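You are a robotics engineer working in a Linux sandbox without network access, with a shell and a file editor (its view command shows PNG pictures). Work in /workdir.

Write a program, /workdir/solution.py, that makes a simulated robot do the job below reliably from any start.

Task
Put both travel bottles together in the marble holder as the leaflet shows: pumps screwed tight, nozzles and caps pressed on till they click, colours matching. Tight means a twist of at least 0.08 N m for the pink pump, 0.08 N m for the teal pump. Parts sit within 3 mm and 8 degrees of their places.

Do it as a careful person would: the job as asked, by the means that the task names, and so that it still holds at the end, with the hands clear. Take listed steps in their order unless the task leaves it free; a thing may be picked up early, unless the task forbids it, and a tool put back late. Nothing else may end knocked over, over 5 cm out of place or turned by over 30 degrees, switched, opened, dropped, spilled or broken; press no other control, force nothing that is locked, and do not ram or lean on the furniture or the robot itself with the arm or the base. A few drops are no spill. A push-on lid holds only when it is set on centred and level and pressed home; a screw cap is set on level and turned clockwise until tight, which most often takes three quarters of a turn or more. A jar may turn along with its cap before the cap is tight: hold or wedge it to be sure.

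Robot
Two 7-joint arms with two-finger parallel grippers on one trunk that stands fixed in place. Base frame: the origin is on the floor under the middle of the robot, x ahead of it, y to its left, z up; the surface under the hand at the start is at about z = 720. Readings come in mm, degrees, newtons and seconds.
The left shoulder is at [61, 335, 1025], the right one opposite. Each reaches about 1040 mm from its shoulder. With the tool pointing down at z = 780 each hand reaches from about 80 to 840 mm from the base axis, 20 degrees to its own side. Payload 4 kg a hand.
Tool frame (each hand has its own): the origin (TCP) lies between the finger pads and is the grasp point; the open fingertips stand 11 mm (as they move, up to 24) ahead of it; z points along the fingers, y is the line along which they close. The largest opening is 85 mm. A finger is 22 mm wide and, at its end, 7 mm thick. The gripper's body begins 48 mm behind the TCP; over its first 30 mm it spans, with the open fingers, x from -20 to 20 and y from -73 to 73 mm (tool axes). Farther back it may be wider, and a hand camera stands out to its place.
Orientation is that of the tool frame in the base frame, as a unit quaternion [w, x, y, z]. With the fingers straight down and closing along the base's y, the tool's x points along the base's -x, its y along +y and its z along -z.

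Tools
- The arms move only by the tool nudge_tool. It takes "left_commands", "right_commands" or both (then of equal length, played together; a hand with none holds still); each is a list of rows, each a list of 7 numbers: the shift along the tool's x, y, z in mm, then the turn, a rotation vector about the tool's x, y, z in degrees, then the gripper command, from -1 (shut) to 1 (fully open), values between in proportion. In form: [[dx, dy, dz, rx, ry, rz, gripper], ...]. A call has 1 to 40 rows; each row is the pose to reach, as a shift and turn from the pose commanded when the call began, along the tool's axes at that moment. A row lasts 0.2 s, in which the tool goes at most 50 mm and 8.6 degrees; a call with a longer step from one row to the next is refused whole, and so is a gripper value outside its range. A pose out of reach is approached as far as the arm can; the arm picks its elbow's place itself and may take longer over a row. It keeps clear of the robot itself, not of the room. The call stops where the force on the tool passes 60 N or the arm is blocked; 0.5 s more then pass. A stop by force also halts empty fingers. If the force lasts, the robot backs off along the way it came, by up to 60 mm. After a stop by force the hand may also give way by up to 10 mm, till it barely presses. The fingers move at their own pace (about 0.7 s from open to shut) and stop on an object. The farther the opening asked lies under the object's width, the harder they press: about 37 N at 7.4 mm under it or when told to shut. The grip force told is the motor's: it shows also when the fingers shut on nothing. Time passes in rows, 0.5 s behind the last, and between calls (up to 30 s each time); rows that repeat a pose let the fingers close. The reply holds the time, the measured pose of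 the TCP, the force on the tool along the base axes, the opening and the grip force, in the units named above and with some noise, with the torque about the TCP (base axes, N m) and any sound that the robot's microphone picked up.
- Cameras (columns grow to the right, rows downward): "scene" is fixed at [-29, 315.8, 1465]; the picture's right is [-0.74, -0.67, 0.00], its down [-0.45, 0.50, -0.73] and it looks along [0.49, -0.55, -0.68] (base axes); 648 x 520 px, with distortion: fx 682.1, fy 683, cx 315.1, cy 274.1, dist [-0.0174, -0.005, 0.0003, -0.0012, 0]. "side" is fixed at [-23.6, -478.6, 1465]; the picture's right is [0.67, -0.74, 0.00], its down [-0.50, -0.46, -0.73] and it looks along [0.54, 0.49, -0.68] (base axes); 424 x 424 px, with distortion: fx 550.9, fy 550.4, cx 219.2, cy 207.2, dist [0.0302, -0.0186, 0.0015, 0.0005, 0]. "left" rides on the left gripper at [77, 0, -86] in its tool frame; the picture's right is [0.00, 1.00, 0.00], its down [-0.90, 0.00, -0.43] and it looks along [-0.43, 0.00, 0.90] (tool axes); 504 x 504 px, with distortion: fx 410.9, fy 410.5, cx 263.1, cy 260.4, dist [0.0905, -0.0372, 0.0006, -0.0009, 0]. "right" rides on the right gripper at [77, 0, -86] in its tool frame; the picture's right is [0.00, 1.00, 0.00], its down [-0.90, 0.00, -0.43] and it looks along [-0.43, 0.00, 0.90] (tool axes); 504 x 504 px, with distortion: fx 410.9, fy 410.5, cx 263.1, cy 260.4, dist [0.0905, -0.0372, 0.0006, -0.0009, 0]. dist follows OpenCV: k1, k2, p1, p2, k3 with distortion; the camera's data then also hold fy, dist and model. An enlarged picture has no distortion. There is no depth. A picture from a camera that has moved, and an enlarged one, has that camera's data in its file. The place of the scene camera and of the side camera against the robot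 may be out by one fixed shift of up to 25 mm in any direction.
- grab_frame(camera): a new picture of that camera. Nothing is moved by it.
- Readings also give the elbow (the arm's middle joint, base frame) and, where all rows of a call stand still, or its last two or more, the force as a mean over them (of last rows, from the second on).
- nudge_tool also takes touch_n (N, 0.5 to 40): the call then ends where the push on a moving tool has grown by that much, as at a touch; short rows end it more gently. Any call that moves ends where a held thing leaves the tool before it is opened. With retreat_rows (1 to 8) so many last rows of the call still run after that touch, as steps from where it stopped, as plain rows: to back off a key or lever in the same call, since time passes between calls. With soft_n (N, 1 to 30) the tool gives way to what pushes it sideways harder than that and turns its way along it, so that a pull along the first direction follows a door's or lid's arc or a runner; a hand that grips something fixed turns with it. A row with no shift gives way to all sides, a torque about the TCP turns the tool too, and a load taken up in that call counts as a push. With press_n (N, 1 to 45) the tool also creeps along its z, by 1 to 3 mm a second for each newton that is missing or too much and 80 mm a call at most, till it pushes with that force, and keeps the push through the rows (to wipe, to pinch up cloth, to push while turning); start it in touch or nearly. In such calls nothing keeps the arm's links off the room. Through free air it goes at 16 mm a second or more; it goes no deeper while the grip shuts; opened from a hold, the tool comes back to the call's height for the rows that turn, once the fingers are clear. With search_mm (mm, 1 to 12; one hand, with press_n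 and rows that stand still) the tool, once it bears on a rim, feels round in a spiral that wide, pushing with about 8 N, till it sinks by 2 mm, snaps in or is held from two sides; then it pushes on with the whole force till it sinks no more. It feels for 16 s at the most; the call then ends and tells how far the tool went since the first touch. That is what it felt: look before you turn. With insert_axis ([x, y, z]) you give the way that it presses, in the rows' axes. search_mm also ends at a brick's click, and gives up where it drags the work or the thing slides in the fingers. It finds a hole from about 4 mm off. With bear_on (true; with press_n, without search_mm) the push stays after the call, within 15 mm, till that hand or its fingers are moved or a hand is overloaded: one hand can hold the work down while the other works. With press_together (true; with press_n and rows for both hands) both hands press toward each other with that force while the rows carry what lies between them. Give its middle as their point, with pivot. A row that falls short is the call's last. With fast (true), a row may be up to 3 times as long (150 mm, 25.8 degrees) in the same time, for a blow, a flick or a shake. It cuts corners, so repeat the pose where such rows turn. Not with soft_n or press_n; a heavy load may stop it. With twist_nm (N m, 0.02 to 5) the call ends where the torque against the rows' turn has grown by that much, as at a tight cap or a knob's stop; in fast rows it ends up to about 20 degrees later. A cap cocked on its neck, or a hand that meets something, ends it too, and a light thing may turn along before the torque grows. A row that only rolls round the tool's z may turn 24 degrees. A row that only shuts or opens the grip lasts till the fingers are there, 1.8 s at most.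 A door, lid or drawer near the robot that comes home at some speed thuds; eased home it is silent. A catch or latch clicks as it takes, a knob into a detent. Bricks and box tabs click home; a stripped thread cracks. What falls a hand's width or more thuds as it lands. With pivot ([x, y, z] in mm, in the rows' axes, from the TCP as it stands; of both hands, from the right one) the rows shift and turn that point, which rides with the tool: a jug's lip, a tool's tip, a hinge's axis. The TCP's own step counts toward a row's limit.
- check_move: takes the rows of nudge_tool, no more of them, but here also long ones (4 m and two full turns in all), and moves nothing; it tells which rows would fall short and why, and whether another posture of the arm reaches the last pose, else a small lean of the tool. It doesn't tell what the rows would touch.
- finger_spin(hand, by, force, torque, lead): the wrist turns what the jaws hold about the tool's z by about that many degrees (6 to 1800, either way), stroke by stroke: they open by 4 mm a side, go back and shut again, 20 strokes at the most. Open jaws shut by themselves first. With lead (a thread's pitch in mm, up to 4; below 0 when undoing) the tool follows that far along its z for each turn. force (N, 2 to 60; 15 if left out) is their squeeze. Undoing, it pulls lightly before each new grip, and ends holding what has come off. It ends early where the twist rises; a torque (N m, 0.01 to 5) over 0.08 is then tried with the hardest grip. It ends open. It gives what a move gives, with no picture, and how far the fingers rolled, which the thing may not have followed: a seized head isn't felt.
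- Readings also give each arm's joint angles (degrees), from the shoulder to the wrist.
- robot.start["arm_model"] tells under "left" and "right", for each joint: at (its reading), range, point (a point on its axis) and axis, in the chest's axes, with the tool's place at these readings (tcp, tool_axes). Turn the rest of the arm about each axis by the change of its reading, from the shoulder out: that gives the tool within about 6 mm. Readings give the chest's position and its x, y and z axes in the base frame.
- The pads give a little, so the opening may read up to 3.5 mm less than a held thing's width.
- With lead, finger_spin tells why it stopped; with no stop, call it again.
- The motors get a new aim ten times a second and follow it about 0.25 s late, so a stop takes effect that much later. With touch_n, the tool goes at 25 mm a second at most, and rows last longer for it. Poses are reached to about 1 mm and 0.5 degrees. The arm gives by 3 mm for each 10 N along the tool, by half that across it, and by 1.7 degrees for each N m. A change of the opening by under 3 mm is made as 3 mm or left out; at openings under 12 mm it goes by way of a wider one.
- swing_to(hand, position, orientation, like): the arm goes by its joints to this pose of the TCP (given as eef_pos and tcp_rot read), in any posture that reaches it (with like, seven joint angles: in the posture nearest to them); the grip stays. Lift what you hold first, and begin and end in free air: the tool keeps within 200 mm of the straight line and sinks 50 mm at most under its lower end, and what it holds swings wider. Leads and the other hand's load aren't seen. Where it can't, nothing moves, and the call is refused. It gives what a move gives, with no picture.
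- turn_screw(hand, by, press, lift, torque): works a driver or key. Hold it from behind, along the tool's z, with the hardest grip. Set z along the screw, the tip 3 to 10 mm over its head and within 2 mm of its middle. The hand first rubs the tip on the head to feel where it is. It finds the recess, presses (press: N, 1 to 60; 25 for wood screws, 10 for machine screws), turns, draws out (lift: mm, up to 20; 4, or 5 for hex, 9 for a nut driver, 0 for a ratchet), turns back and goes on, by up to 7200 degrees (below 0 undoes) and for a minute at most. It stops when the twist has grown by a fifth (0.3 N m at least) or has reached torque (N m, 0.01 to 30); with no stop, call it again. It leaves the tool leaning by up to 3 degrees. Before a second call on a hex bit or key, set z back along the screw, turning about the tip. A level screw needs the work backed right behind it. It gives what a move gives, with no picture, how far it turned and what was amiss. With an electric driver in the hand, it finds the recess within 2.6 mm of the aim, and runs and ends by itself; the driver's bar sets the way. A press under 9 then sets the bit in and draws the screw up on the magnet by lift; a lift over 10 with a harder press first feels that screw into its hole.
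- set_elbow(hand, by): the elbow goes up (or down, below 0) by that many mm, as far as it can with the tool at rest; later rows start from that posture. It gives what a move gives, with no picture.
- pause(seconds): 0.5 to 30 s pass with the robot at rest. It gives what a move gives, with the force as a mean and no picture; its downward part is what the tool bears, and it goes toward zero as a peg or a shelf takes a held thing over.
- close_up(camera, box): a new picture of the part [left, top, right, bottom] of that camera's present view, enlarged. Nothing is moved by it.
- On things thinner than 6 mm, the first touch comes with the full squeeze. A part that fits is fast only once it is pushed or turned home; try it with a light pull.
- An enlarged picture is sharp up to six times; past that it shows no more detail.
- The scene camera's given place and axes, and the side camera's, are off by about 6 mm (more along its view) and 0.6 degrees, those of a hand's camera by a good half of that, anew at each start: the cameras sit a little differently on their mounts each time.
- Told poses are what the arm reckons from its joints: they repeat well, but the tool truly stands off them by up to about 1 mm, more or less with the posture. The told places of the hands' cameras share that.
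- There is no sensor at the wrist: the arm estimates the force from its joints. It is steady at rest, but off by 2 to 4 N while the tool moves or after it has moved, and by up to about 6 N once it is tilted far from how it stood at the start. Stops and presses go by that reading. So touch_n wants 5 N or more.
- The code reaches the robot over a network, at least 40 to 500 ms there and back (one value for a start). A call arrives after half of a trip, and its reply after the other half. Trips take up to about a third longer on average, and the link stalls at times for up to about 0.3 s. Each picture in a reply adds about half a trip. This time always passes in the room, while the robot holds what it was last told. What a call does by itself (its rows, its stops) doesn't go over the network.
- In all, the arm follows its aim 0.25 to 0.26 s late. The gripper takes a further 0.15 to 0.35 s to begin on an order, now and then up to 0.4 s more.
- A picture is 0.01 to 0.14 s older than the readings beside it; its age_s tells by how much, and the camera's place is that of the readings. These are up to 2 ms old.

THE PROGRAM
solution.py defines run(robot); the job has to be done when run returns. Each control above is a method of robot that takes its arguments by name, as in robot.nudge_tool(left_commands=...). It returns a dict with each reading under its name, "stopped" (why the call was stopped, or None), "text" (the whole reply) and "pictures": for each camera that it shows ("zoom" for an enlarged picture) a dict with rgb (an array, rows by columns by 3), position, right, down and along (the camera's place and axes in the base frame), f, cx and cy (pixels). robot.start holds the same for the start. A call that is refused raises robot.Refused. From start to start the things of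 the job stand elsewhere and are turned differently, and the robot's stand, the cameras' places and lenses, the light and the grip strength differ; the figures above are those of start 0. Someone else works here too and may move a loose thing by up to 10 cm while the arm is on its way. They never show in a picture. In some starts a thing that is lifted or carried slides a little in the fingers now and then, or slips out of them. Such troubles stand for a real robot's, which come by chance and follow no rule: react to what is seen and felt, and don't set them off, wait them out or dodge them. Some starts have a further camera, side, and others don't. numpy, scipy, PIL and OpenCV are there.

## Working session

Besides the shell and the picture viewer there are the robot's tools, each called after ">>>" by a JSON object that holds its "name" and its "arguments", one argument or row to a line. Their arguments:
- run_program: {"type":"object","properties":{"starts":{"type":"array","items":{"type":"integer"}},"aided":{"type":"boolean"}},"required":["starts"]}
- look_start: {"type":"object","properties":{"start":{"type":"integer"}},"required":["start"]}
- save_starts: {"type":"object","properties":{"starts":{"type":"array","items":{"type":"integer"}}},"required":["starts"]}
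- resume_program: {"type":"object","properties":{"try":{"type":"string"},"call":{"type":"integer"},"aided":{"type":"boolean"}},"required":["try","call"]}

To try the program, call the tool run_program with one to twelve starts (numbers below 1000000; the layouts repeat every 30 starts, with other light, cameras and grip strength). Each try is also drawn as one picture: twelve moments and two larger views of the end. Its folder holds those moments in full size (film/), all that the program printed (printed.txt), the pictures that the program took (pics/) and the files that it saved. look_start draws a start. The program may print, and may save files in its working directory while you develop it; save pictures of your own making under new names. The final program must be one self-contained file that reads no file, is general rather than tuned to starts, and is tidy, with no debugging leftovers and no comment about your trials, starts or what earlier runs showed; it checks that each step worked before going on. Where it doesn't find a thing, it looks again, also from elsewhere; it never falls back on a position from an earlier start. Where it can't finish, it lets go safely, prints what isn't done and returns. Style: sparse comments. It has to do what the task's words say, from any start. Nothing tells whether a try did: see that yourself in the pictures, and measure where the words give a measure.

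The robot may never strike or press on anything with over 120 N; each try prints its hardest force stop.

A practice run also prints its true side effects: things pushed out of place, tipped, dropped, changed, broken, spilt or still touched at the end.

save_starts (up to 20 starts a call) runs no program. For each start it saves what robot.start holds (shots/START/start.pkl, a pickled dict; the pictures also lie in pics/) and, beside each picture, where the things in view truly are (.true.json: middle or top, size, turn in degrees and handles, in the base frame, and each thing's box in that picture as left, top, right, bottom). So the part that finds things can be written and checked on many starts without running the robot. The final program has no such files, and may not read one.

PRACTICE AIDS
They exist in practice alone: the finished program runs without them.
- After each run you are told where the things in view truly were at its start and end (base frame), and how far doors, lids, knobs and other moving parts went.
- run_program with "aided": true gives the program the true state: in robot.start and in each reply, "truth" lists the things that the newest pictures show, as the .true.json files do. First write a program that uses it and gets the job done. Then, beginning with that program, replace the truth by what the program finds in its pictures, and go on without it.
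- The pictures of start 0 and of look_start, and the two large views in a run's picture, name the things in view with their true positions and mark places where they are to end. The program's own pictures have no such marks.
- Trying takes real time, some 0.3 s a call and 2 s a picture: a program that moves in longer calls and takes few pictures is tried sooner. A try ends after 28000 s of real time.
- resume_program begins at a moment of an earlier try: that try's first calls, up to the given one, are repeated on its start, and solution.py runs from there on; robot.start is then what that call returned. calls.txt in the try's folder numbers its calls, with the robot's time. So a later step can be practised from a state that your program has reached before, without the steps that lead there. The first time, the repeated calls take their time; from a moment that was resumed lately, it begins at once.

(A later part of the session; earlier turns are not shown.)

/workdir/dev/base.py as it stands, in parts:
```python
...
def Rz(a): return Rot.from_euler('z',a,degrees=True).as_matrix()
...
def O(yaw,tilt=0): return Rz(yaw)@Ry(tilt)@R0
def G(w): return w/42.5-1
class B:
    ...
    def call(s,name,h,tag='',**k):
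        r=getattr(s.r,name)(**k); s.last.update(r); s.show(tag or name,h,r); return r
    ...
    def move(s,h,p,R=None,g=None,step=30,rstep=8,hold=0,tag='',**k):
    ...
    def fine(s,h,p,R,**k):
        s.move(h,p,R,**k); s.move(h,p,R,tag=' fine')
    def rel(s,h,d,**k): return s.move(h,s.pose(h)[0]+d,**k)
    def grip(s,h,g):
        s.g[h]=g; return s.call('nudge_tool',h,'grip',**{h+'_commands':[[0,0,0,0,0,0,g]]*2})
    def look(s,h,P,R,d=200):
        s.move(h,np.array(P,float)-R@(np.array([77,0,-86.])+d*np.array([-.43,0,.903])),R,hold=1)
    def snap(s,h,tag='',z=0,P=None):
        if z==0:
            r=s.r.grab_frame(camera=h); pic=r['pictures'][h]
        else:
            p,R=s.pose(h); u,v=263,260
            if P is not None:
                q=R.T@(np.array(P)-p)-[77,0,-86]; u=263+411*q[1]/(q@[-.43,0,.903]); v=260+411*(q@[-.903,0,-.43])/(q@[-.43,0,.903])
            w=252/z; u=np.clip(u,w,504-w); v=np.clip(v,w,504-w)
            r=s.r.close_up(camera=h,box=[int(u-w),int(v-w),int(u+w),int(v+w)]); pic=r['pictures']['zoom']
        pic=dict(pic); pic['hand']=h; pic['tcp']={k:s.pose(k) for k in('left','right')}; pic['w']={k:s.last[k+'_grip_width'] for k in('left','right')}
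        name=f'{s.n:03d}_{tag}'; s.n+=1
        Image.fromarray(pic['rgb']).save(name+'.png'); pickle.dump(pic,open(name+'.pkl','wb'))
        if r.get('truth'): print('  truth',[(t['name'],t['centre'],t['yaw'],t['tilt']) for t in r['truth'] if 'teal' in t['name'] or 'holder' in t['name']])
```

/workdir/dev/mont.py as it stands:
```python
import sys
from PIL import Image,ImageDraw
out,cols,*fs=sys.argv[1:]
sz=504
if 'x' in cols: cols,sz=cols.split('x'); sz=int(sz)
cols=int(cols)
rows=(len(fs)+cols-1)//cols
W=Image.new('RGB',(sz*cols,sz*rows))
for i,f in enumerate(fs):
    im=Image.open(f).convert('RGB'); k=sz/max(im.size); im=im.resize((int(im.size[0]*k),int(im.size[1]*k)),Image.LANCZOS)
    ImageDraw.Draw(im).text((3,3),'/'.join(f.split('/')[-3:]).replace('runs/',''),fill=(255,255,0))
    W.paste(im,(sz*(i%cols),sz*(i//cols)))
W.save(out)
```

>>> {"name": "run_program", "arguments": {
  "starts": [3],
  "aided": true
}}

```text
start 3: the program ran to its end; ended at 60 s after 42 calls; force stops 0; side effects: none; picture: runs/006_start3/film.png
truly, at the start (base frame, mm): marble bottle holder middle [493.0, 129.0, 734.0], turned 178.0 degrees; pink travel bottle middle [419.0, 25.0, 755.0], turned -21.0 degrees; teal travel bottle middle [606.0, -78.0, 755.0], turned -27.0 degrees; pink pump middle [371.0, 70.0, 734.0], turned -63.0 degrees; pink nozzle middle [527.0, -193.0, 727.0], turned -68.0 degrees; pink bottle cap middle [400.0, 222.0, 733.0], turned -135.0 degrees; teal pump middle [329.0, -115.0, 734.0], turned -119.0 degrees; teal nozzle middle [580.0, -20.0, 727.0], turned 69.0 degrees; teal bottle cap middle [342.0, 173.0, 733.0], turned 101.0 degrees; opal globe middle [506.0, -247.0, 741.0], turned -180.0 degrees; opal globe middle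 [579.0, -247.0, 741.0], turned -180.0 degrees; opal globe middle [433.0, -247.0, 741.0], turned -180.0 degrees; vanity mirror middle [508.0, -415.0, 738.0], turned -90.0 degrees; pump rest middle [518.0, -90.0, 749.0], turned -90.0 degrees; leaflet middle [767.0, -415.0, 853.0], turned -90.0 degrees; leaflet middle [777.0, 48.0, 853.0], turned -88.0 degrees
truly, at the end (base frame, mm): marble bottle holder middle [493.0, 129.0, 734.0], turned 178.0 degrees; pink travel bottle middle [419.0, 25.0, 755.0], turned -21.0 degrees; teal travel bottle middle [454.0, 129.0, 763.0], turned -2.0 degrees; pink pump middle [371.0, 70.0, 734.0], turned -63.0 degrees; pink nozzle middle [527.0, -193.0, 727.0], turned -68.0 degrees; pink bottle cap middle [400.0, 222.0, 733.0], turned -135.0 degrees; teal pump middle [329.0, -115.0, 734.0], turned -119.0 degrees; teal nozzle middle [580.0, -20.0, 727.0], turned 69.0 degrees; teal bottle cap middle [342.0, 173.0, 733.0], turned 101.0 degrees; pump rest middle [518.0, -90.0, 749.0], turned -90.0 degrees; leaflet middle [777.0, 48.0, 853.0], turned -88.0 degrees; opal globe middle [433.0, -247.0, 741.0], turned -180.0 degrees; opal globe middle [506.0, -247.0, 741.0], turned -180.0 degrees; opal globe middle [579.0, -247.0, 741.0], turned -180.0 degrees
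l bottle', [454.0, 129.0, 763.0], -2.0, 0), ('teal pump', [329.0, -115.0, 734.0], -119.0, 90), ('teal nozzle', [580.0, -20.0, 727.0], 69.0, 0), ('teal bottle cap', [342.0, 173.0, 733.0], 101.0, 0)]
touch 51.9 [442.8, 121.5, 826.2] F [-2.2, 0.9, 0.7] Mz -0.06 w 0.0 28.5 J [24, 52, -45, 119, 130, 48, 54] 
  truth [('marble bottle holder', [493.0, 129.0, 734.0], 178.0, 0), ('teal travel bottle', [454.0, 129.0, 763.0], -2.0, 0), ('teal pump', [329.0, -115.0, 734.0], -119.0, 90), ('teal nozzle', [580.0, -20.0, 727.0], 69.0, 0), ('teal bottle cap', [342.0, 173.0, 733.0], 101.0, 0)]
touch 55.2 [443.8, 121.8, 820.9] F [-2.9, -0.7, 1.2] Mz -0.05 w 0.0 37.5 J [24, 53, -45, 118, 131, 48, 54] {'stopped': 'stopped in row 12 (right hand): the force on the tool changed by as much as was asked'}
  truth [('marble bottle holder', [493.0, 129.0, 734.0], 178.0, 0), ('teal travel bottle', [454.0, 129.0, 762.0], -1.0, 0), ('teal pump', [329.0, -115.0, 734.0], -119.0, 90), ('teal nozzle', [580.0, -20.0, 727.0], 69.0, 0), ('teal bottle cap', [342.0, 173.0, 733.0], 101.0, 0)]
  truth [('marble bottle holder', [493.0, 129.0, 734.0], 178.0, 0), ('teal travel bottle', [454.0, 129.0, 762.0], -1.0, 0), ('teal pump', [329.0, -115.0, 734.0], -119.0, 90), ('teal nozzle', [580.0, -20.0, 727.0], 69.0, 0), ('teal bottle cap', [342.0, 173.0, 733.0], 101.0, 0)]
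grip 57.3 [443.1, 121.5, 820.4] F [-3.0, 0.4, -0.5] Mz -0.14 w 40.0 0.0 J [24, 53, -45, 118, 131, 49, 53] 
  truth [('marble bottle holder', [493.0, 129.0, 734.0], 178.0, 0), ('teal travel bottle', [454.0, 129.0, 763.0], -2.0, 0), ('teal pump', [329.0, -115.0, 734.0], -119.0, 90), ('teal nozzle', [580.0, -20.0, 727.0], 69.0, 0), ('teal bottle cap', [342.0, 173.0, 733.0], 101.0, 0)]
move 58.5 [415.6, 98.3, 856.3] F [-2.9, 1.0, -0.9] Mz -0.16 w 40.0 0.1 J [23, 46, -48, 124, 127, 48, 52] 
  truth [('marble bottle holder', [493.0, 129.0, 734.0], 178.0, 0), ('teal travel bottle', [454.0, 129.0, 763.0], -2.0, 0), ('teal pump', [329.0, -115.0, 734.0], -119.0, 90), ('teal nozzle', [580.0, -20.0, 727.0], 69.0, 0), ('teal bottle cap', [342.0, 173.0, 733.0], 101.0, 0)]
move 59.7 [415.9, 98.5, 896.1] F [-1.7, 2.0, -0.7] Mz -0.23 w 40.0 0.1 J [22, 39, -49, 123, 118, 42, 58] 
  truth [('marble bottle holder', [493.0, 129.0, 734.0], 178.0, 0), ('teal travel bottle', [454.0, 129.0, 763.0], -2.0, 0), ('teal pump', [329.0, -115.0, 734.0], -119.0, 90), ('teal nozzle', [580.0, -20.0, 727.0], 69.0, 0), ('teal bottle cap', [342.0, 173.0, 733.0], 101.0, 0)]
```

```bash
cd /workdir; R=runs/006_start3; grep -v truth $R/printed.txt | head -22| cut -c1-260; python3 dev/mont.py dev/a.png 5x300 $(ls $R/0*.png)
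```

```text
move 3.1 [399.8, 400.4, 999.7] F [-0.6, -3.1, -1.3] Mz 0.06 w 85.2 0.1 J [-34, 10, -26, 105, 4, 65, 96] 
move 6.0 [606.4, -79.4, 900.5] F [-1.3, 1.1, 0.2] Mz 0.13 w 50.5 0.1 J [7, 52, -41, 62, 32, 75, 108] 
move 7.3 [605.3, -77.3, 782.7] F [-0.5, 0.1, 1.4] Mz 0.07 w 50.5 0.1 J [7, 60, -37, 69, 36, 62, 105] 
 fine 8.8 [606.0, -77.8, 782.2] F [-1.1, 0.0, 1.2] Mz -0.02 w 50.5 0.0 J [7, 60, -37, 69, 36, 62, 105] 
grip 10.9 [605.9, -77.8, 782.3] F [-0.2, 0.9, 1.0] Mz -0.09 w 32.9 45.3 J [7, 60, -37, 69, 36, 62, 105] 
move 12.2 [606.1, -77.5, 862.8] F [-0.7, 0.0, -1.0] Mz -0.05 w 32.9 45.3 J [7, 54, -39, 64, 33, 71, 108] 
move 14.9 [452.9, 130.5, 819.6] F [-0.9, 1.0, -0.7] Mz -0.03 w 32.9 45.6 J [30, 59, -42, 66, 38, 68, 105] 
 fine 15.7 [453.8, 129.7, 819.2] F [-0.9, 1.0, -0.7] Mz -0.03 w 32.9 45.1 J [30, 59, -42, 66, 39, 68, 105] 
touch 19.3 [453.1, 129.5, 790.2] F [-1.7, -0.1, 1.4] Mz 0.08 w 32.9 45.4 J [31, 61, -41, 67, 40, 64, 104] {'stopped': 'stopped in row 14 (right hand): the force on the tool changed by as much as was asked'}
grip 20.6 [453.1, 129.5, 790.1] F [-1.4, 0.2, 0.5] Mz 0.07 w 44.0 0.1 J [31, 61, -41, 67, 40, 64, 104] 
move 22.0 [452.6, 129.7, 890.2] F [-2.1, -0.7, -1.7] Mz 0.02 w 44.0 0.1 J [31, 54, -44, 61, 35, 76, 108] 
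move 25.8 [328.4, -149.0, 880.4] F [-1.2, 1.3, -0.3] Mz -0.05 w 40.9 0.1 J [17, 17, -20, 122, 9, 40, 16] 
move 27.5 [321.7, -144.7, 841.1] F [-2.7, 0.4, 0.3] Mz 0.01 w 40.9 0.2 J [-10, 22, -38, 145, -1, -2, 38] {'right hand out of reach, approached as far as the arm can': 'row 4 (row 4: joint 4 at its end (1 is at the shoulder); short by 11.0 mm and 6.0 degrees)'}
move 28.5 [322.5, -143.6, 839.8] F [-2.6, 1.0, 0.1] Mz -0.02 w 40.9 0.0 J [-9, 22, -38, 144, -1, -2, 38] {'right hand out of reach, approached as far as the arm can': 'row 1 (row 1: joint 4 at its end (1 is at the shoulder); short by 12.0 mm and 3.0 degrees)'}
 fine 29.5 [323.6, -143.2, 838.7] F [-2.6, 0.7, -0.5] Mz -0.03 w 40.9 0.1 J [-10, 23, -39, 144, 0, -2, 38] {'right hand out of reach, approached as far as the arm can': 'row 1 (row 1: joint 4 at its end (1 is at the shoulder); short by 22.0 mm and 5.0 degrees)
grip 31.5 [323.7, -143.2, 838.7] F [-2.8, 0.9, -0.7] Mz -0.04 w 0.0 28.6 J [-10, 23, -39, 144, 0, -2, 38] 
move 33.9 [322.9, -143.3, 999.3] F [-1.0, 1.8, -1.3] Mz -0.09 w 0.0 28.0 J [-53, -14, -57, 126, -41, 54, 78] 
move 37.9 [380.9, -49.4, 920.6] F [-1.9, 0.0, -1.0] Mz 0.04 w 0.0 28.6 J [1, 39, -63, 99, 37, 65, 103] 
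move 40.3 [442.4, 121.8, 882.2] F [-3.0, 0.3, 1.5] Mz 0.05 w 0.0 28.5 J [23, 43, -47, 117, 119, 42, 62] 
move 41.9 [419.6, 299.6, 899.6] F [0.8, -2.3, 1.1] Mz 0.15 w 85.2 0.1 J [-16, 20, -27, 114, 12, 48, 71] 
move 46.2 [385.7, 210.3, 921.4] F [-0.5, -2.3, 1.2] Mz 0.15 w 85.2 0.1 J [-63, 35, -90, 137, 57, 24, 162] 
move 47.0 [443.5, 121.6, 873.5] F [-3.3, 0.9, 0.4] Mz -0.15 w 0.0 29.0 J [23, 45, -47, 118, 122, 43, 59] 
```

View /workdir/dev/a.png

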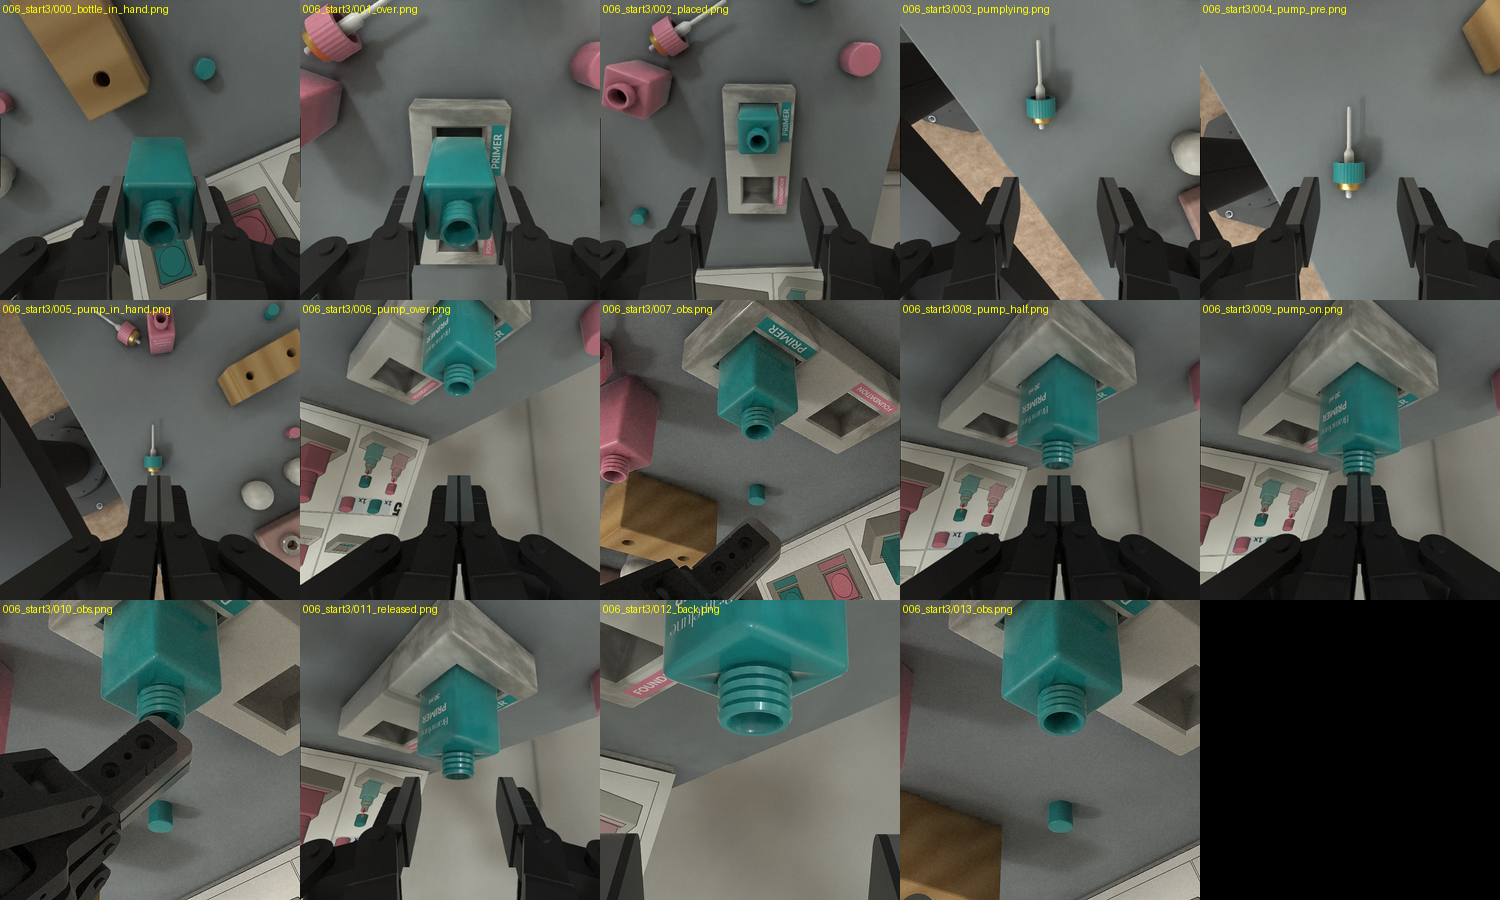

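```bash
cd /workdir; sed -i "s/if 'teal' in t\['name'\] or 'holder' in t\['name'\]/if 'pink' in t['name'] and abs(t['centre'][1]-128)<30 or 'holder' in t['name']/" dev/base.py; cat dev/base.py > solution.py; cat >> solution.py <<'E'
def run(robot):
    b=B(robot); h='right'; o='left'
    S=np.array([493.1,128.8,0])+Rz(178.4)@[-40,0,0]
    b.move(o,[400,400,1000],O(90)); 
    b.move(h,[419,25,900],O(-21.6),g=G(50))
    b.fine(h,[418.8,25.1,783],O(-21.6)); b.grip(h,-1); b.rel(h,[0,0,80])
    b.fine(h,S+[0,0,820],O(-1.6))
    for i in range(4): b.move(h,S+[0,0,820],O(-1.6),tag='  again')
    b.call('pause',h,seconds=1);b.call('pause',h,seconds=1)
    b.move(h,S+[0,0,780],O(-1.6),step=3,touch_n=8,tag='touch'); b.grip(h,G(44)); b.rel(h,[0,0,100])
    C=np.array([378.5,54.2,733.5]); Rg=O(-63,45); off=np.array([-1,0,17.5])
    b.move(h,[400,20,880],O(-63),g=G(42))
    b.move(h,C-Rg@off+[0,0,90],Rg); b.fine(h,C-Rg@off,Rg,step=15); b.snap(h,'pump_pre'); b.grip(h,-1); b.rel(h,[0,0,160]); b.snap(h,'pump_in_hand')
    b.move(h,[380,-50,920],O(0,0)); Ri=O(20,-45)
    b.move(h,S+[0,0,880]-Ri@off,Ri)
    b.move(o,[420,350,950],O(0,0)); 
    b.look(o,S+[0,0,810],O(-50,-30),260); 
    b.fine(h,S+[0,0,862]-Ri@off,Ri); b.snap(h,'pump_over'); b.snap(o,'obs',2)
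    b.move(h,S+[0,0,815]-Ri@off,Ri,step=3,touch_n=6,tag='touch'); b.snap(h,'pump_half')
    b.move(h,S+[0,0,790]-Ri@off,Ri,step=1,touch_n=6,tag='touch'); b.snap(h,'pump_on'); b.snap(o,'obs',3)
    b.grip(h,G(40)); b.snap(h,'released'); b.rel(h,Ri@[0,0,-50]); b.snap(h,'back',3,S+[0,0,800]); b.rel(h,[0,0,40]); b.snap(o,'obs',3)
    b.move(o,[400,400,1000],O(0))
E
```

```text
(no output)
```

>>> {"name": "run_program", "arguments": {
  "starts": [3],
  "aided": true
}}

```text
start 3: the program ran to its end; ended at 63 s after 45 calls; force stops 0; side effects: none; picture: runs/007_start3/film.png
truly, at the start (base frame, mm): marble bottle holder middle [493.0, 129.0, 734.0], turned 178.0 degrees; pink travel bottle middle [419.0, 25.0, 755.0], turned -21.0 degrees; teal travel bottle middle [606.0, -78.0, 755.0], turned -27.0 degrees; pink pump middle [371.0, 70.0, 734.0], turned -63.0 degrees; pink nozzle middle [527.0, -193.0, 727.0], turned -68.0 degrees; pink bottle cap middle [400.0, 222.0, 733.0], turned -135.0 degrees; teal pump middle [329.0, -115.0, 734.0], turned -119.0 degrees; teal nozzle middle [580.0, -20.0, 727.0], turned 69.0 degrees; teal bottle cap middle [342.0, 173.0, 733.0], turned 101.0 degrees; opal globe middle [506.0, -247.0, 741.0], turned -180.0 degrees; opal globe middle [579.0, -247.0, 741.0], turned -180.0 degrees; opal globe middle [433.0, -247.0, 741.0], turned -180.0 degrees; vanity mirror middle [508.0, -415.0, 738.0], turned -90.0 degrees; pump rest middle [518.0, -90.0, 749.0], turned -90.0 degrees; leaflet middle [767.0, -415.0, 853.0], turned -90.0 degrees; leaflet middle [777.0, 48.0, 853.0], turned -88.0 degrees
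truly, at the end (base frame, mm): marble bottle holder middle [493.0, 129.0, 734.0], turned 178.0 degrees; pink travel bottle middle [534.0, 127.0, 762.0], turned -1.0 degrees; teal travel bottle middle [606.0, -78.0, 755.0], turned -27.0 degrees; pink pump middle [534.0, 127.0, 785.0], turned -155.0 degrees; pink nozzle middle [527.0, -193.0, 727.0], turned -68.0 degrees; pink bottle cap middle [400.0, 222.0, 733.0], turned -135.0 degrees; teal pump middle [329.0, -115.0, 734.0], turned -119.0 degrees; teal nozzle middle [580.0, -20.0, 727.0], turned 69.0 degrees; teal bottle cap middle [342.0, 173.0, 733.0], turned 101.0 degrees; pump rest middle [518.0, -90.0, 749.0], turned -90.0 degrees; leaflet middle [777.0, 48.0, 853.0], turned -88.0 degrees; opal globe middle [506.0, -247.0, 741.0], turned -180.0 degrees; opal globe middle [433.0, -247.0, 741.0], turned -180.0 degrees; opal globe middle [579.0, -247.0, 741.0], turned -180.0 degrees
.1 w 85.2 0.1 J [-37, 18, -43, 109, 15, 57, 167] 
move 45.7 [467.5, 207.8, 922.3] F [-1.1, -2.0, -0.5] Mz 0.2 w 85.2 0.0 J [-52, 38, -77, 124, 49, 26, 175] 
move 46.5 [521.1, 123.3, 873.9] F [-1.8, 0.3, 0.8] Mz 0.09 w 26.7 47.8 J [33, 46, -34, 102, 103, 46, 61] 
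 fine 47.2 [521.0, 123.3, 873.8] F [-1.9, -0.3, 0.5] Mz 0.09 w 26.7 47.7 J [33, 46, -35, 102, 102, 46, 62] 
  truth [('marble bottle holder', [493.0, 129.0, 734.0], 178.0, 0), ('pink travel bottle', [533.0, 128.0, 763.0], -1.0, 0), ('pink pump', [533.0, 127.0, 845.0], -156.0, 0)]
  truth [('marble bottle holder', [493.0, 129.0, 734.0], 178.0, 0), ('pink travel bottle', [533.0, 128.0, 763.0], -1.0, 0), ('pink pump', [533.0, 127.0, 845.0], -156.0, 0)]
touch 51.4 [520.7, 122.6, 826.5] F [-1.8, 1.5, 0.5] Mz -0.12 w 26.7 48.0 J [34, 51, -33, 104, 111, 47, 53] 
  truth [('marble bottle holder', [493.0, 129.0, 734.0], 178.0, 0), ('pink travel bottle', [533.0, 128.0, 763.0], -1.0, 0), ('pink pump', [533.0, 127.0, 798.0], -155.0, 1)]
touch 56.1 [520.7, 123.4, 813.2] F [-2.9, 0.6, 0.3] Mz -0.05 w 26.7 48.1 J [34, 53, -33, 104, 113, 48, 52] {'stopped': 'stopped in row 19 (right hand): the force on the tool changed by as much as was asked'}
  truth [('marble bottle holder', [493.0, 129.0, 734.0], 178.0, 0), ('pink travel bottle', [533.0, 127.0, 763.0], -1.0, 1), ('pink pump', [533.0, 127.0, 785.0], -155.0, 1)]
  truth [('marble bottle holder', [493.0, 129.0, 734.0], 178.0, 0), ('pink travel bottle', [533.0, 127.0, 763.0], -1.0, 1), ('pink pump', [533.0, 127.0, 785.0], -155.0, 1)]
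grip 57.9 [520.7, 123.4, 813.1] F [-2.8, 0.5, -0.6] Mz -0.03 w 39.7 0.1 J [34, 53, -33, 104, 113, 48, 52] 
  truth [('marble bottle holder', [493.0, 129.0, 734.0], 178.0, 0), ('pink travel bottle', [534.0, 127.0, 762.0], -1.0, 0), ('pink pump', [534.0, 127.0, 785.0], -155.0, 0)]
move 59.1 [486.8, 111.0, 847.8] F [-1.5, 0.2, -0.8] Mz 0.06 w 39.7 0.0 J [35, 47, -35, 109, 109, 49, 51] 
  truth [('marble bottle holder', [493.0, 129.0, 734.0], 178.0, 0), ('pink travel bottle', [534.0, 127.0, 762.0], -1.0, 0), ('pink pump', [534.0, 127.0, 785.0], -155.0, 0)]
move 60.3 [487.8, 111.4, 888.9] F [-2.2, 0.0, -0.2] Mz -0.11 w 39.7 0.1 J [34, 42, -36, 108, 102, 47, 59] 
  truth [('marble bottle holder', [493.0, 129.0, 734.0], 178.0, 0), ('pink travel bottle', [534.0, 127.0, 762.0], -1.0, 0), ('pink pump', [534.0, 127.0, 785.0], -155.0, 0)]
move 62.7 [399.7, 399.8, 1000.0] F [-1.6, -1.2, -1.1] Mz 0.05 w 85.2 0.2 J [-69, 33, -87, 104, 34, 76, 152]
```

```bash
cd /workdir; R=runs/007_start3; grep -v truth $R/printed.txt | sed -n 7,22p| cut -c1-160; python3 dev/mont.py dev/a.png 5x360 $(ls $R/0*.png)
```

```text
move 12.4 [532.9, 127.7, 818.8] F [0.1, -0.1, -2.5] Mz 0.04 w 32.9 48.2 J [30, 65, -41, 49, 39, 75, 116] 
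 fine 13.2 [534.3, 128.1, 821.4] F [-0.3, 0.1, -2.0] Mz -0.09 w 32.9 48.0 J [30, 65, -41, 49, 39, 76, 116] 
  again 13.9 [533.0, 127.1, 819.0] F [-1.5, 0.2, -1.6] Mz -0.06 w 32.9 47.9 J [29, 65, -42, 49, 38, 75, 116] 
  again 14.7 [532.1, 128.0, 820.6] F [-1.7, 0.2, -1.6] Mz -0.12 w 32.9 47.1 J [30, 65, -41, 49, 38, 75, 116] 
  again 15.4 [533.4, 128.1, 820.0] F [-1.3, 0.4, -0.3] Mz -0.17 w 32.9 47.6 J [30, 65, -41, 49, 38, 76, 116] 
  again 16.2 [533.9, 126.9, 819.8] F [-2.0, 0.4, -0.6] Mz -0.13 w 32.9 48.1 J [30, 65, -41, 49, 38, 75, 116] 
pause 17.7 [533.8, 127.1, 819.9] F [-2.1, 0.4, -0.6] Mz -0.12 w 32.9 47.6 J [30, 65, -41, 49, 38, 75, 116] 
pause 19.3 [533.8, 127.1, 819.9] F [-1.9, 0.7, -0.7] Mz -0.13 w 32.9 47.2 J [30, 65, -41, 49, 38, 75, 116] 
touch 22.5 [533.3, 127.8, 790.8] F [-0.9, -0.4, 0.3] Mz 0.09 w 32.9 47.5 J [30, 67, -41, 50, 39, 72, 116] {'stopped': 'stopped in row 14 (right hand): the force
grip 23.9 [532.6, 128.1, 790.5] F [-0.9, -0.7, 0.4] Mz 0.03 w 44.0 0.1 J [30, 67, -41, 50, 39, 72, 116] 
move 25.2 [532.6, 128.0, 891.1] F [-2.0, 1.1, 0.0] Mz 0.09 w 44.0 0.0 J [31, 61, -42, 43, 36, 84, 119] 
move 27.4 [399.6, 19.9, 880.0] F [-1.8, 0.8, -0.1] Mz 0.02 w 40.9 0.1 J [25, 38, -32, 91, 22, 57, 51] 
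move 29.3 [384.0, 44.4, 836.2] F [-1.4, -0.5, -1.9] Mz 0.1 w 40.9 0.1 J [-11, 62, -58, 102, 8, 33, 83] 
move 31.0 [383.0, 43.5, 746.9] F [-1.4, 0.2, 1.5] Mz -0.01 w 40.9 0.0 J [-9, 72, -53, 102, 13, 26, 87] 
 fine 31.8 [384.1, 43.1, 746.4] F [-1.8, 0.1, 0.3] Mz -0.1 w 40.9 0.0 J [-9, 72, -53, 102, 13, 26, 87] 
grip 33.6 [384.0, 43.6, 746.5] F [-1.6, -0.2, 0.0] Mz -0.12 w 26.7 48.1 J [-9, 72, -53, 102, 13, 26, 87] 
```

View /workdir/dev/a.png

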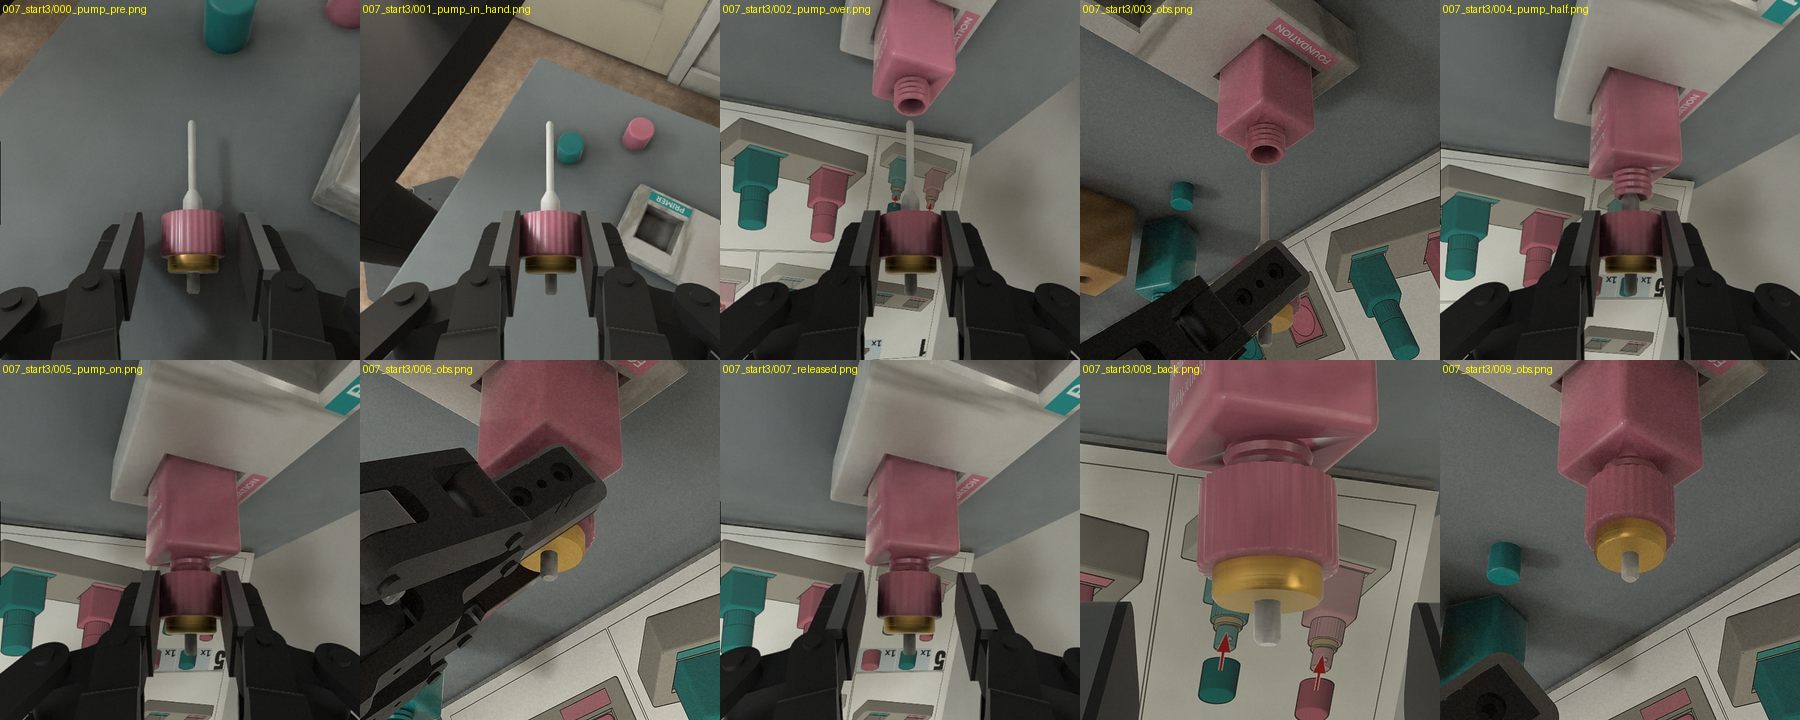

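```bash
cd /workdir; cat dev/base.py > solution.py; cat >> solution.py <<'E'
def run(robot):
    b=B(robot,{'left':1,'right':G(40)}); h='right'; o='left'
    S=np.array([533.5,127.3,0])
    b.move(h,S+[0,0,880],O(-30)); b.move(h,S+[0,0,818],O(-30)); b.snap(h,'pre')
    b.grip(h,G(24))
    for i in range(3):
        r=b.call('finger_spin',h,hand=h,by=720,force=15,torque=.15,lead=3); print('   ',[l for l in r['text'].split('\n') if not l.startswith(('left_','right_','chest'))]); b.snap(h,'spun')
    b.move(h,S+[0,0,900],O(-30),g=G(30))
    N=np.array([527,-193,0.])
    b.move(h,N+[0,0,900],O(0)); b.move(h,N+[0,0,747],O(0)); b.snap(h,'noz'); b.grip(h,-1); b.rel(h,[0,0,150]); b.snap(h,'nozh')
    b.move(h,S+[0,0,880],O(-30)); b.move(h,S+[0,0,850],O(-30)); b.snap(h,'nozover');
    b.move(h,S+[0,0,825],O(-30),step=1,touch_n=5,tag='touch'); b.snap(h,'noztouch')
E
```

```text
(no output)
```

>>> {"name": "resume_program", "arguments": {
  "try": "007_start3",
  "call": 45,
  "aided": true
}}

```text
start 3: the program ran to its end; ended at 180 s after 22 calls; force stops 0; side effects: ts pink pump is still touched; ts pink nozzle is still touched; picture: runs/008_start3/film.png
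truly, at the start (base frame, mm): marble bottle holder middle [493.0, 129.0, 734.0], turned 178.0 degrees; pink travel bottle middle [419.0, 25.0, 755.0], turned -21.0 degrees; teal travel bottle middle [606.0, -78.0, 755.0], turned -27.0 degrees; pink pump middle [371.0, 70.0, 734.0], turned -63.0 degrees; pink nozzle middle [527.0, -193.0, 727.0], turned -68.0 degrees; pink bottle cap middle [400.0, 222.0, 733.0], turned -135.0 degrees; teal pump middle [329.0, -115.0, 734.0], turned -119.0 degrees; teal nozzle middle [580.0, -20.0, 727.0], turned 69.0 degrees; teal bottle cap middle [342.0, 173.0, 733.0], turned 101.0 degrees; opal globe middle [506.0, -247.0, 741.0], turned -180.0 degrees; opal globe middle [579.0, -247.0, 741.0], turned -180.0 degrees; opal globe middle [433.0, -247.0, 741.0], turned -180.0 degrees; vanity mirror middle [508.0, -415.0, 738.0], turned -90.0 degrees; pump rest middle [518.0, -90.0, 749.0], turned -90.0 degrees; leaflet middle [767.0, -415.0, 853.0], turned -90.0 degrees; leaflet middle [777.0, 48.0, 853.0], turned -88.0 degrees
truly, at the end (base frame, mm): marble bottle holder middle [494.0, 135.0, 734.0], turned 165.0 degrees; pink travel bottle middle [533.0, 125.0, 762.0], turned -14.0 degrees; teal travel bottle middle [606.0, -78.0, 755.0], turned -27.0 degrees; pink pump middle [533.0, 125.0, 777.0], turned 12.0 degrees; pink nozzle middle [534.0, 127.0, 838.0], turned -106.0 degrees; pink bottle cap middle [400.0, 222.0, 733.0], turned -135.0 degrees; teal pump middle [329.0, -115.0, 734.0], turned -119.0 degrees; teal nozzle middle [580.0, -20.0, 727.0], turned 69.0 degrees; teal bottle cap middle [342.0, 173.0, 733.0], turned 101.0 degrees; pump rest middle [518.0, -90.0, 749.0], turned -90.0 degrees; leaflet middle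 [777.0, 48.0, 853.0], turned -88.0 degrees; opal globe middle [506.0, -247.0, 741.0], turned -180.0 degrees; opal globe middle [579.0, -247.0, 741.0], turned -180.0 degrees; opal globe middle [433.0, -247.0, 741.0], turned -180.0 degrees
'strokes: 4', 'stopped: the twist at the wrist rose to the torque asked for']
  truth [('marble bottle holder', [493.0, 130.0, 734.0], 174.0, 0), ('pink travel bottle', [533.0, 127.0, 762.0], -5.0, 0), ('pink pump', [533.0, 127.0, 777.0], 22.0, 0)]
finger_spin 158.2 [534.2, 125.6, 812.2] F [-0.6, -0.2, -0.1] Mz -0.03 w 40.9 0.0 J [42, 60, -4, 51, 4, 68, -30] {'stopped': 'the twist at the wrist rose to the torque asked for', 'fingers rolled': '2.0', 'strokes': '2'}
    ['t: 158.2', 'fingers rolled: 2.0', 'strokes: 2', 'stopped: the twist at the wrist rose to the torque asked for']
  truth [('marble bottle holder', [494.0, 135.0, 734.0], 165.0, 0), ('pink travel bottle', [533.0, 125.0, 762.0], -14.0, 0), ('pink pump', [533.0, 125.0, 777.0], 12.0, 0)]
move 162.4 [534.0, 127.5, 900.6] F [-2.4, 0.5, 0.1] Mz -0.1 w 29.4 0.1 J [34, 58, -30, 42, 25, 82, 95] 
move 165.2 [526.1, -193.3, 900.6] F [-1.0, -0.1, -0.8] Mz 0.01 w 29.4 0.1 J [-9, 39, -42, 89, 28, 62, 139] 
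move 166.9 [527.3, -192.7, 746.0] F [-0.8, -0.5, 0.2] Mz 0.03 w 29.4 0.2 J [-3, 52, -33, 97, 39, 42, 130] 
  truth [('marble bottle holder', [494.0, 135.0, 734.0], 165.0, 0), ('pink travel bottle', [533.0, 125.0, 762.0], -14.0, 0), ('pink pump', [533.0, 125.0, 777.0], 12.0, 0)]
grip 168.7 [527.2, -192.9, 746.5] F [-0.7, -0.6, 0.6] Mz 0.03 w 15.5 47.7 J [-3, 52, -33, 97, 39, 42, 130] 
move 170.5 [527.2, -193.2, 897.1] F [-2.9, 0.1, 0.7] Mz 0.0 w 15.5 47.4 J [-9, 39, -42, 90, 29, 62, 138] 
  truth [('marble bottle holder', [494.0, 135.0, 734.0], 165.0, 0), ('pink travel bottle', [533.0, 125.0, 762.0], -14.0, 0), ('pink pump', [533.0, 125.0, 777.0], 12.0, 0)]
move 173.5 [533.1, 127.6, 879.4] F [0.4, 0.2, -1.4] Mz -0.02 w 15.2 47.6 J [34, 59, -30, 45, 26, 79, 94] 
move 174.4 [533.9, 127.0, 850.1] F [-0.9, -0.1, -0.2] Mz 0.08 w 15.2 47.5 J [33, 61, -29, 47, 26, 76, 94] 
  truth [('marble bottle holder', [494.0, 135.0, 734.0], 165.0, 0), ('pink travel bottle', [533.0, 125.0, 762.0], -14.0, 0), ('pink pump', [533.0, 125.0, 777.0], 12.0, 0), ('pink nozzle', [534.0, 126.0, 856.0], -106.0, 1)]
touch 179.9 [533.8, 127.4, 832.6] F [0.2, 0.0, 1.4] Mz 0.11 w 15.2 48.1 J [33, 62, -29, 48, 26, 74, 93] {'stopped': 'stopped in row 24 (right hand): the force on the tool changed by as much as was asked'}
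  truth [('marble bottle holder', [494.0, 135.0, 734.0], 165.0, 0), ('pink travel bottle', [533.0, 125.0, 762.0], -14.0, 0), ('pink pump', [533.0, 125.0, 777.0], 12.0, 0), ('pink nozzle', [534.0, 127.0, 838.0], -106.0, 1)]
```

```bash
cd /workdir; ls runs dev; R=runs/008_start3; head -12 $R/printed.txt | cut -c1-300; python3 dev/mont.py dev/a.png 4x400 $(ls $R/0*.png)
```

```text
dev:
a.png
b.png
base.py
col.py
geo.pkl
geo.py
k.py
lay.py
m0.png
m1.png
mont.py
summ.py
v0.py

runs:
003_start0
004_start3
005_start3
006_start3
007_start3
008_start3
move 65.1 [533.5, 126.9, 879.7] F [-1.6, 0.0, 1.1] Mz 0.01 w 39.7 0.0 J [29, 63, -48, 44, 42, 84, 88] 
move 66.3 [533.7, 127.3, 818.3] F [-0.7, 0.1, -0.2] Mz 0.05 w 39.7 0.1 J [29, 67, -47, 49, 43, 77, 86] 
  truth [('marble bottle holder', [493.0, 129.0, 734.0], 178.0, 0), ('pink travel bottle', [534.0, 127.0, 762.0], -1.0, 0), ('pink pump', [534.0, 127.0, 785.0], -155.0, 0)]
grip 67.9 [533.3, 127.4, 818.1] F [-0.9, -0.2, -0.2] Mz 0.06 w 26.7 18.0 J [29, 67, -47, 49, 43, 77, 86] 
finger_spin 117.9 [534.1, 128.3, 813.2] F [-1.7, 0.6, 1.8] Mz 0.01 w 40.9 0.0 J [45, 60, 3, 50, -3, 69, -72] {'fingers rolled': '720.0', 'strokes': '5'}
    ['t: 117.9', 'fingers rolled: 720.0', 'strokes: 5']
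  truth [('marble bottle holder', [493.0, 129.0, 734.0], 178.0, 0), ('pink travel bottle', [533.0, 128.0, 762.0], -3.0, 0), ('pink pump', [533.0, 128.0, 779.0], -155.0, 0)]
finger_spin 145.6 [534.4, 126.4, 812.1] F [-3.9, 0.8, -0.5] Mz -0.1 w 40.9 0.0 J [40, 60, -7, 51, 6, 68, -20] {'stopped': 'the twist at the wrist rose to the torque asked for', 'fingers rolled': '165.0', 'strokes': '4'}
    ['t: 145.6', 'fingers rolled: 165.0', 'strokes: 4', 'stopped: the twist at the wrist rose to the torque asked for']
  truth [('marble bottle holder', [493.0, 130.0, 734.0], 174.0, 0), ('pink travel bottle', [533.0, 127.0, 762.0], -5.0, 0), ('pink pump', [533.0, 127.0, 777.0], 22.0, 0)]
finger_spin 158.2 [534.2, 125.6, 812.2] F [-0.6, -0.2, -0.1] Mz -0.03 w 40.9 0.0 J [42, 60, -4, 51, 4, 68, -30] {'stopped': 'the twist at the wrist rose to the torque asked for', 'fingers rolled': '2.0', 'strokes': '2'}
    ['t: 158.2', 'fingers rolled: 2.0', 'strokes: 2', 'stopped: the twist at the wrist rose to the torque asked for']
```

View /workdir/dev/a.png

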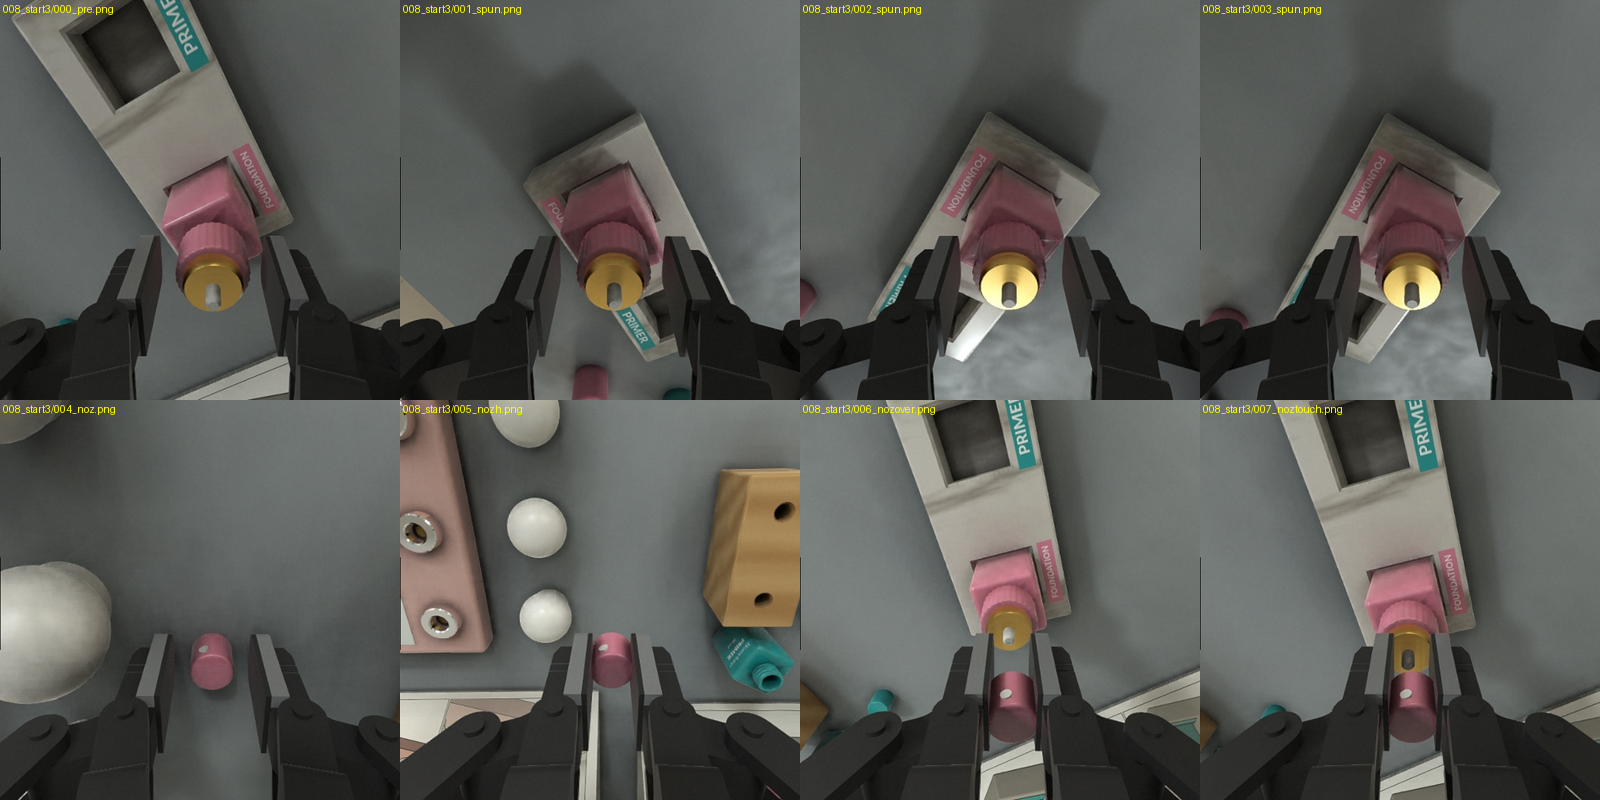

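```bash
cd /workdir; sed -n 44,70p runs/008_start3/calls.txt | tr '\n' ';'; cat dev/base.py > solution.py; cat >> solution.py <<'E'
def run(robot):
    b=B(robot,{'left':1,'right':G(30)}); h='right'; o='left'
    S=np.array([533.3,125.2,0]); N=np.array([527,-193,0.])
    b.grip(h,G(12)); b.rel(h,[0,0,150]); b.snap(h,'nozh')
    for i in range(1,4):
        b.move(h,N+(S-N)*i/3+[0,0,890],O(-10*i)); b.snap(h,'c')
    b.move(h,S+[0,0,850],O(-30)); b.snap(h,'nozover');
    b.move(h,S+[0,0,822],O(-30),step=1,touch_n=5,tag='touch'); b.snap(h,'noztouch')
    for f in(10,20,30,40):
        r=b.call('nudge_tool',h,f'press{f}',right_commands=[[0,0,0,0,0,0,G(12)]]*6,press_n=f)
    b.snap(h,'pressed'); b.grip(h,G(28)); b.rel(h,[0,0,70]); b.snap(h,'done',3,S+[0,0,815])
    C=np.array([400,222,0.])
    b.move(h,C+[0,0,900],O(0),g=G(42)); b.move(h,C+[0,0,752],O(0)); b.grip(h,G(22)); b.rel(h,[0,0,150]); b.snap(h,'caph')
    b.move(h,S+[0,0,880],O(-30)); b.move(h,S+[0,0,860],O(-30)); b.snap(h,'capover')
    b.move(h,S+[0,0,825],O(-30),step=1,touch_n=5,tag='touch'); b.snap(h,'captouch')
    for f in(10,20,30,40):
        r=b.call('nudge_tool',h,f'press{f}',right_commands=[[0,0,0,0,0,0,G(22)]]*6,press_n=f)
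    b.snap(h,'pressed'); b.grip(h,G(42)); b.rel(h,[0,0,70]); b.look(h,S+[0,0,805],O(20,-40),200); b.snap(h,'done',3)
E
```

```text
44 60.3 s close_up;45 62.7 s nudge_tool;46 65.1 s nudge_tool;47 66.3 s nudge_tool;48 66.3 s grab_frame;49 67.9 s nudge_tool;50 117.9 s finger_spin;51 117.9 s grab_frame;52 145.6 s finger_spin;53 145.6 s grab_frame;54 158.2 s finger_spin;55 158.2 s grab_frame;56 162.4 s nudge_tool;57 165.2 s nudge_tool;58 166.9 s nudge_tool;59 167.0 s grab_frame;60 168.7 s nudge_tool;61 170.5 s nudge_tool;62 170.5 s grab_frame;63 173.5 s nudge_tool;64 174.4 s nudge_tool;65 174.4 s grab_frame;66 179.9 s nudge_tool;67 179.9 s grab_frame;
```

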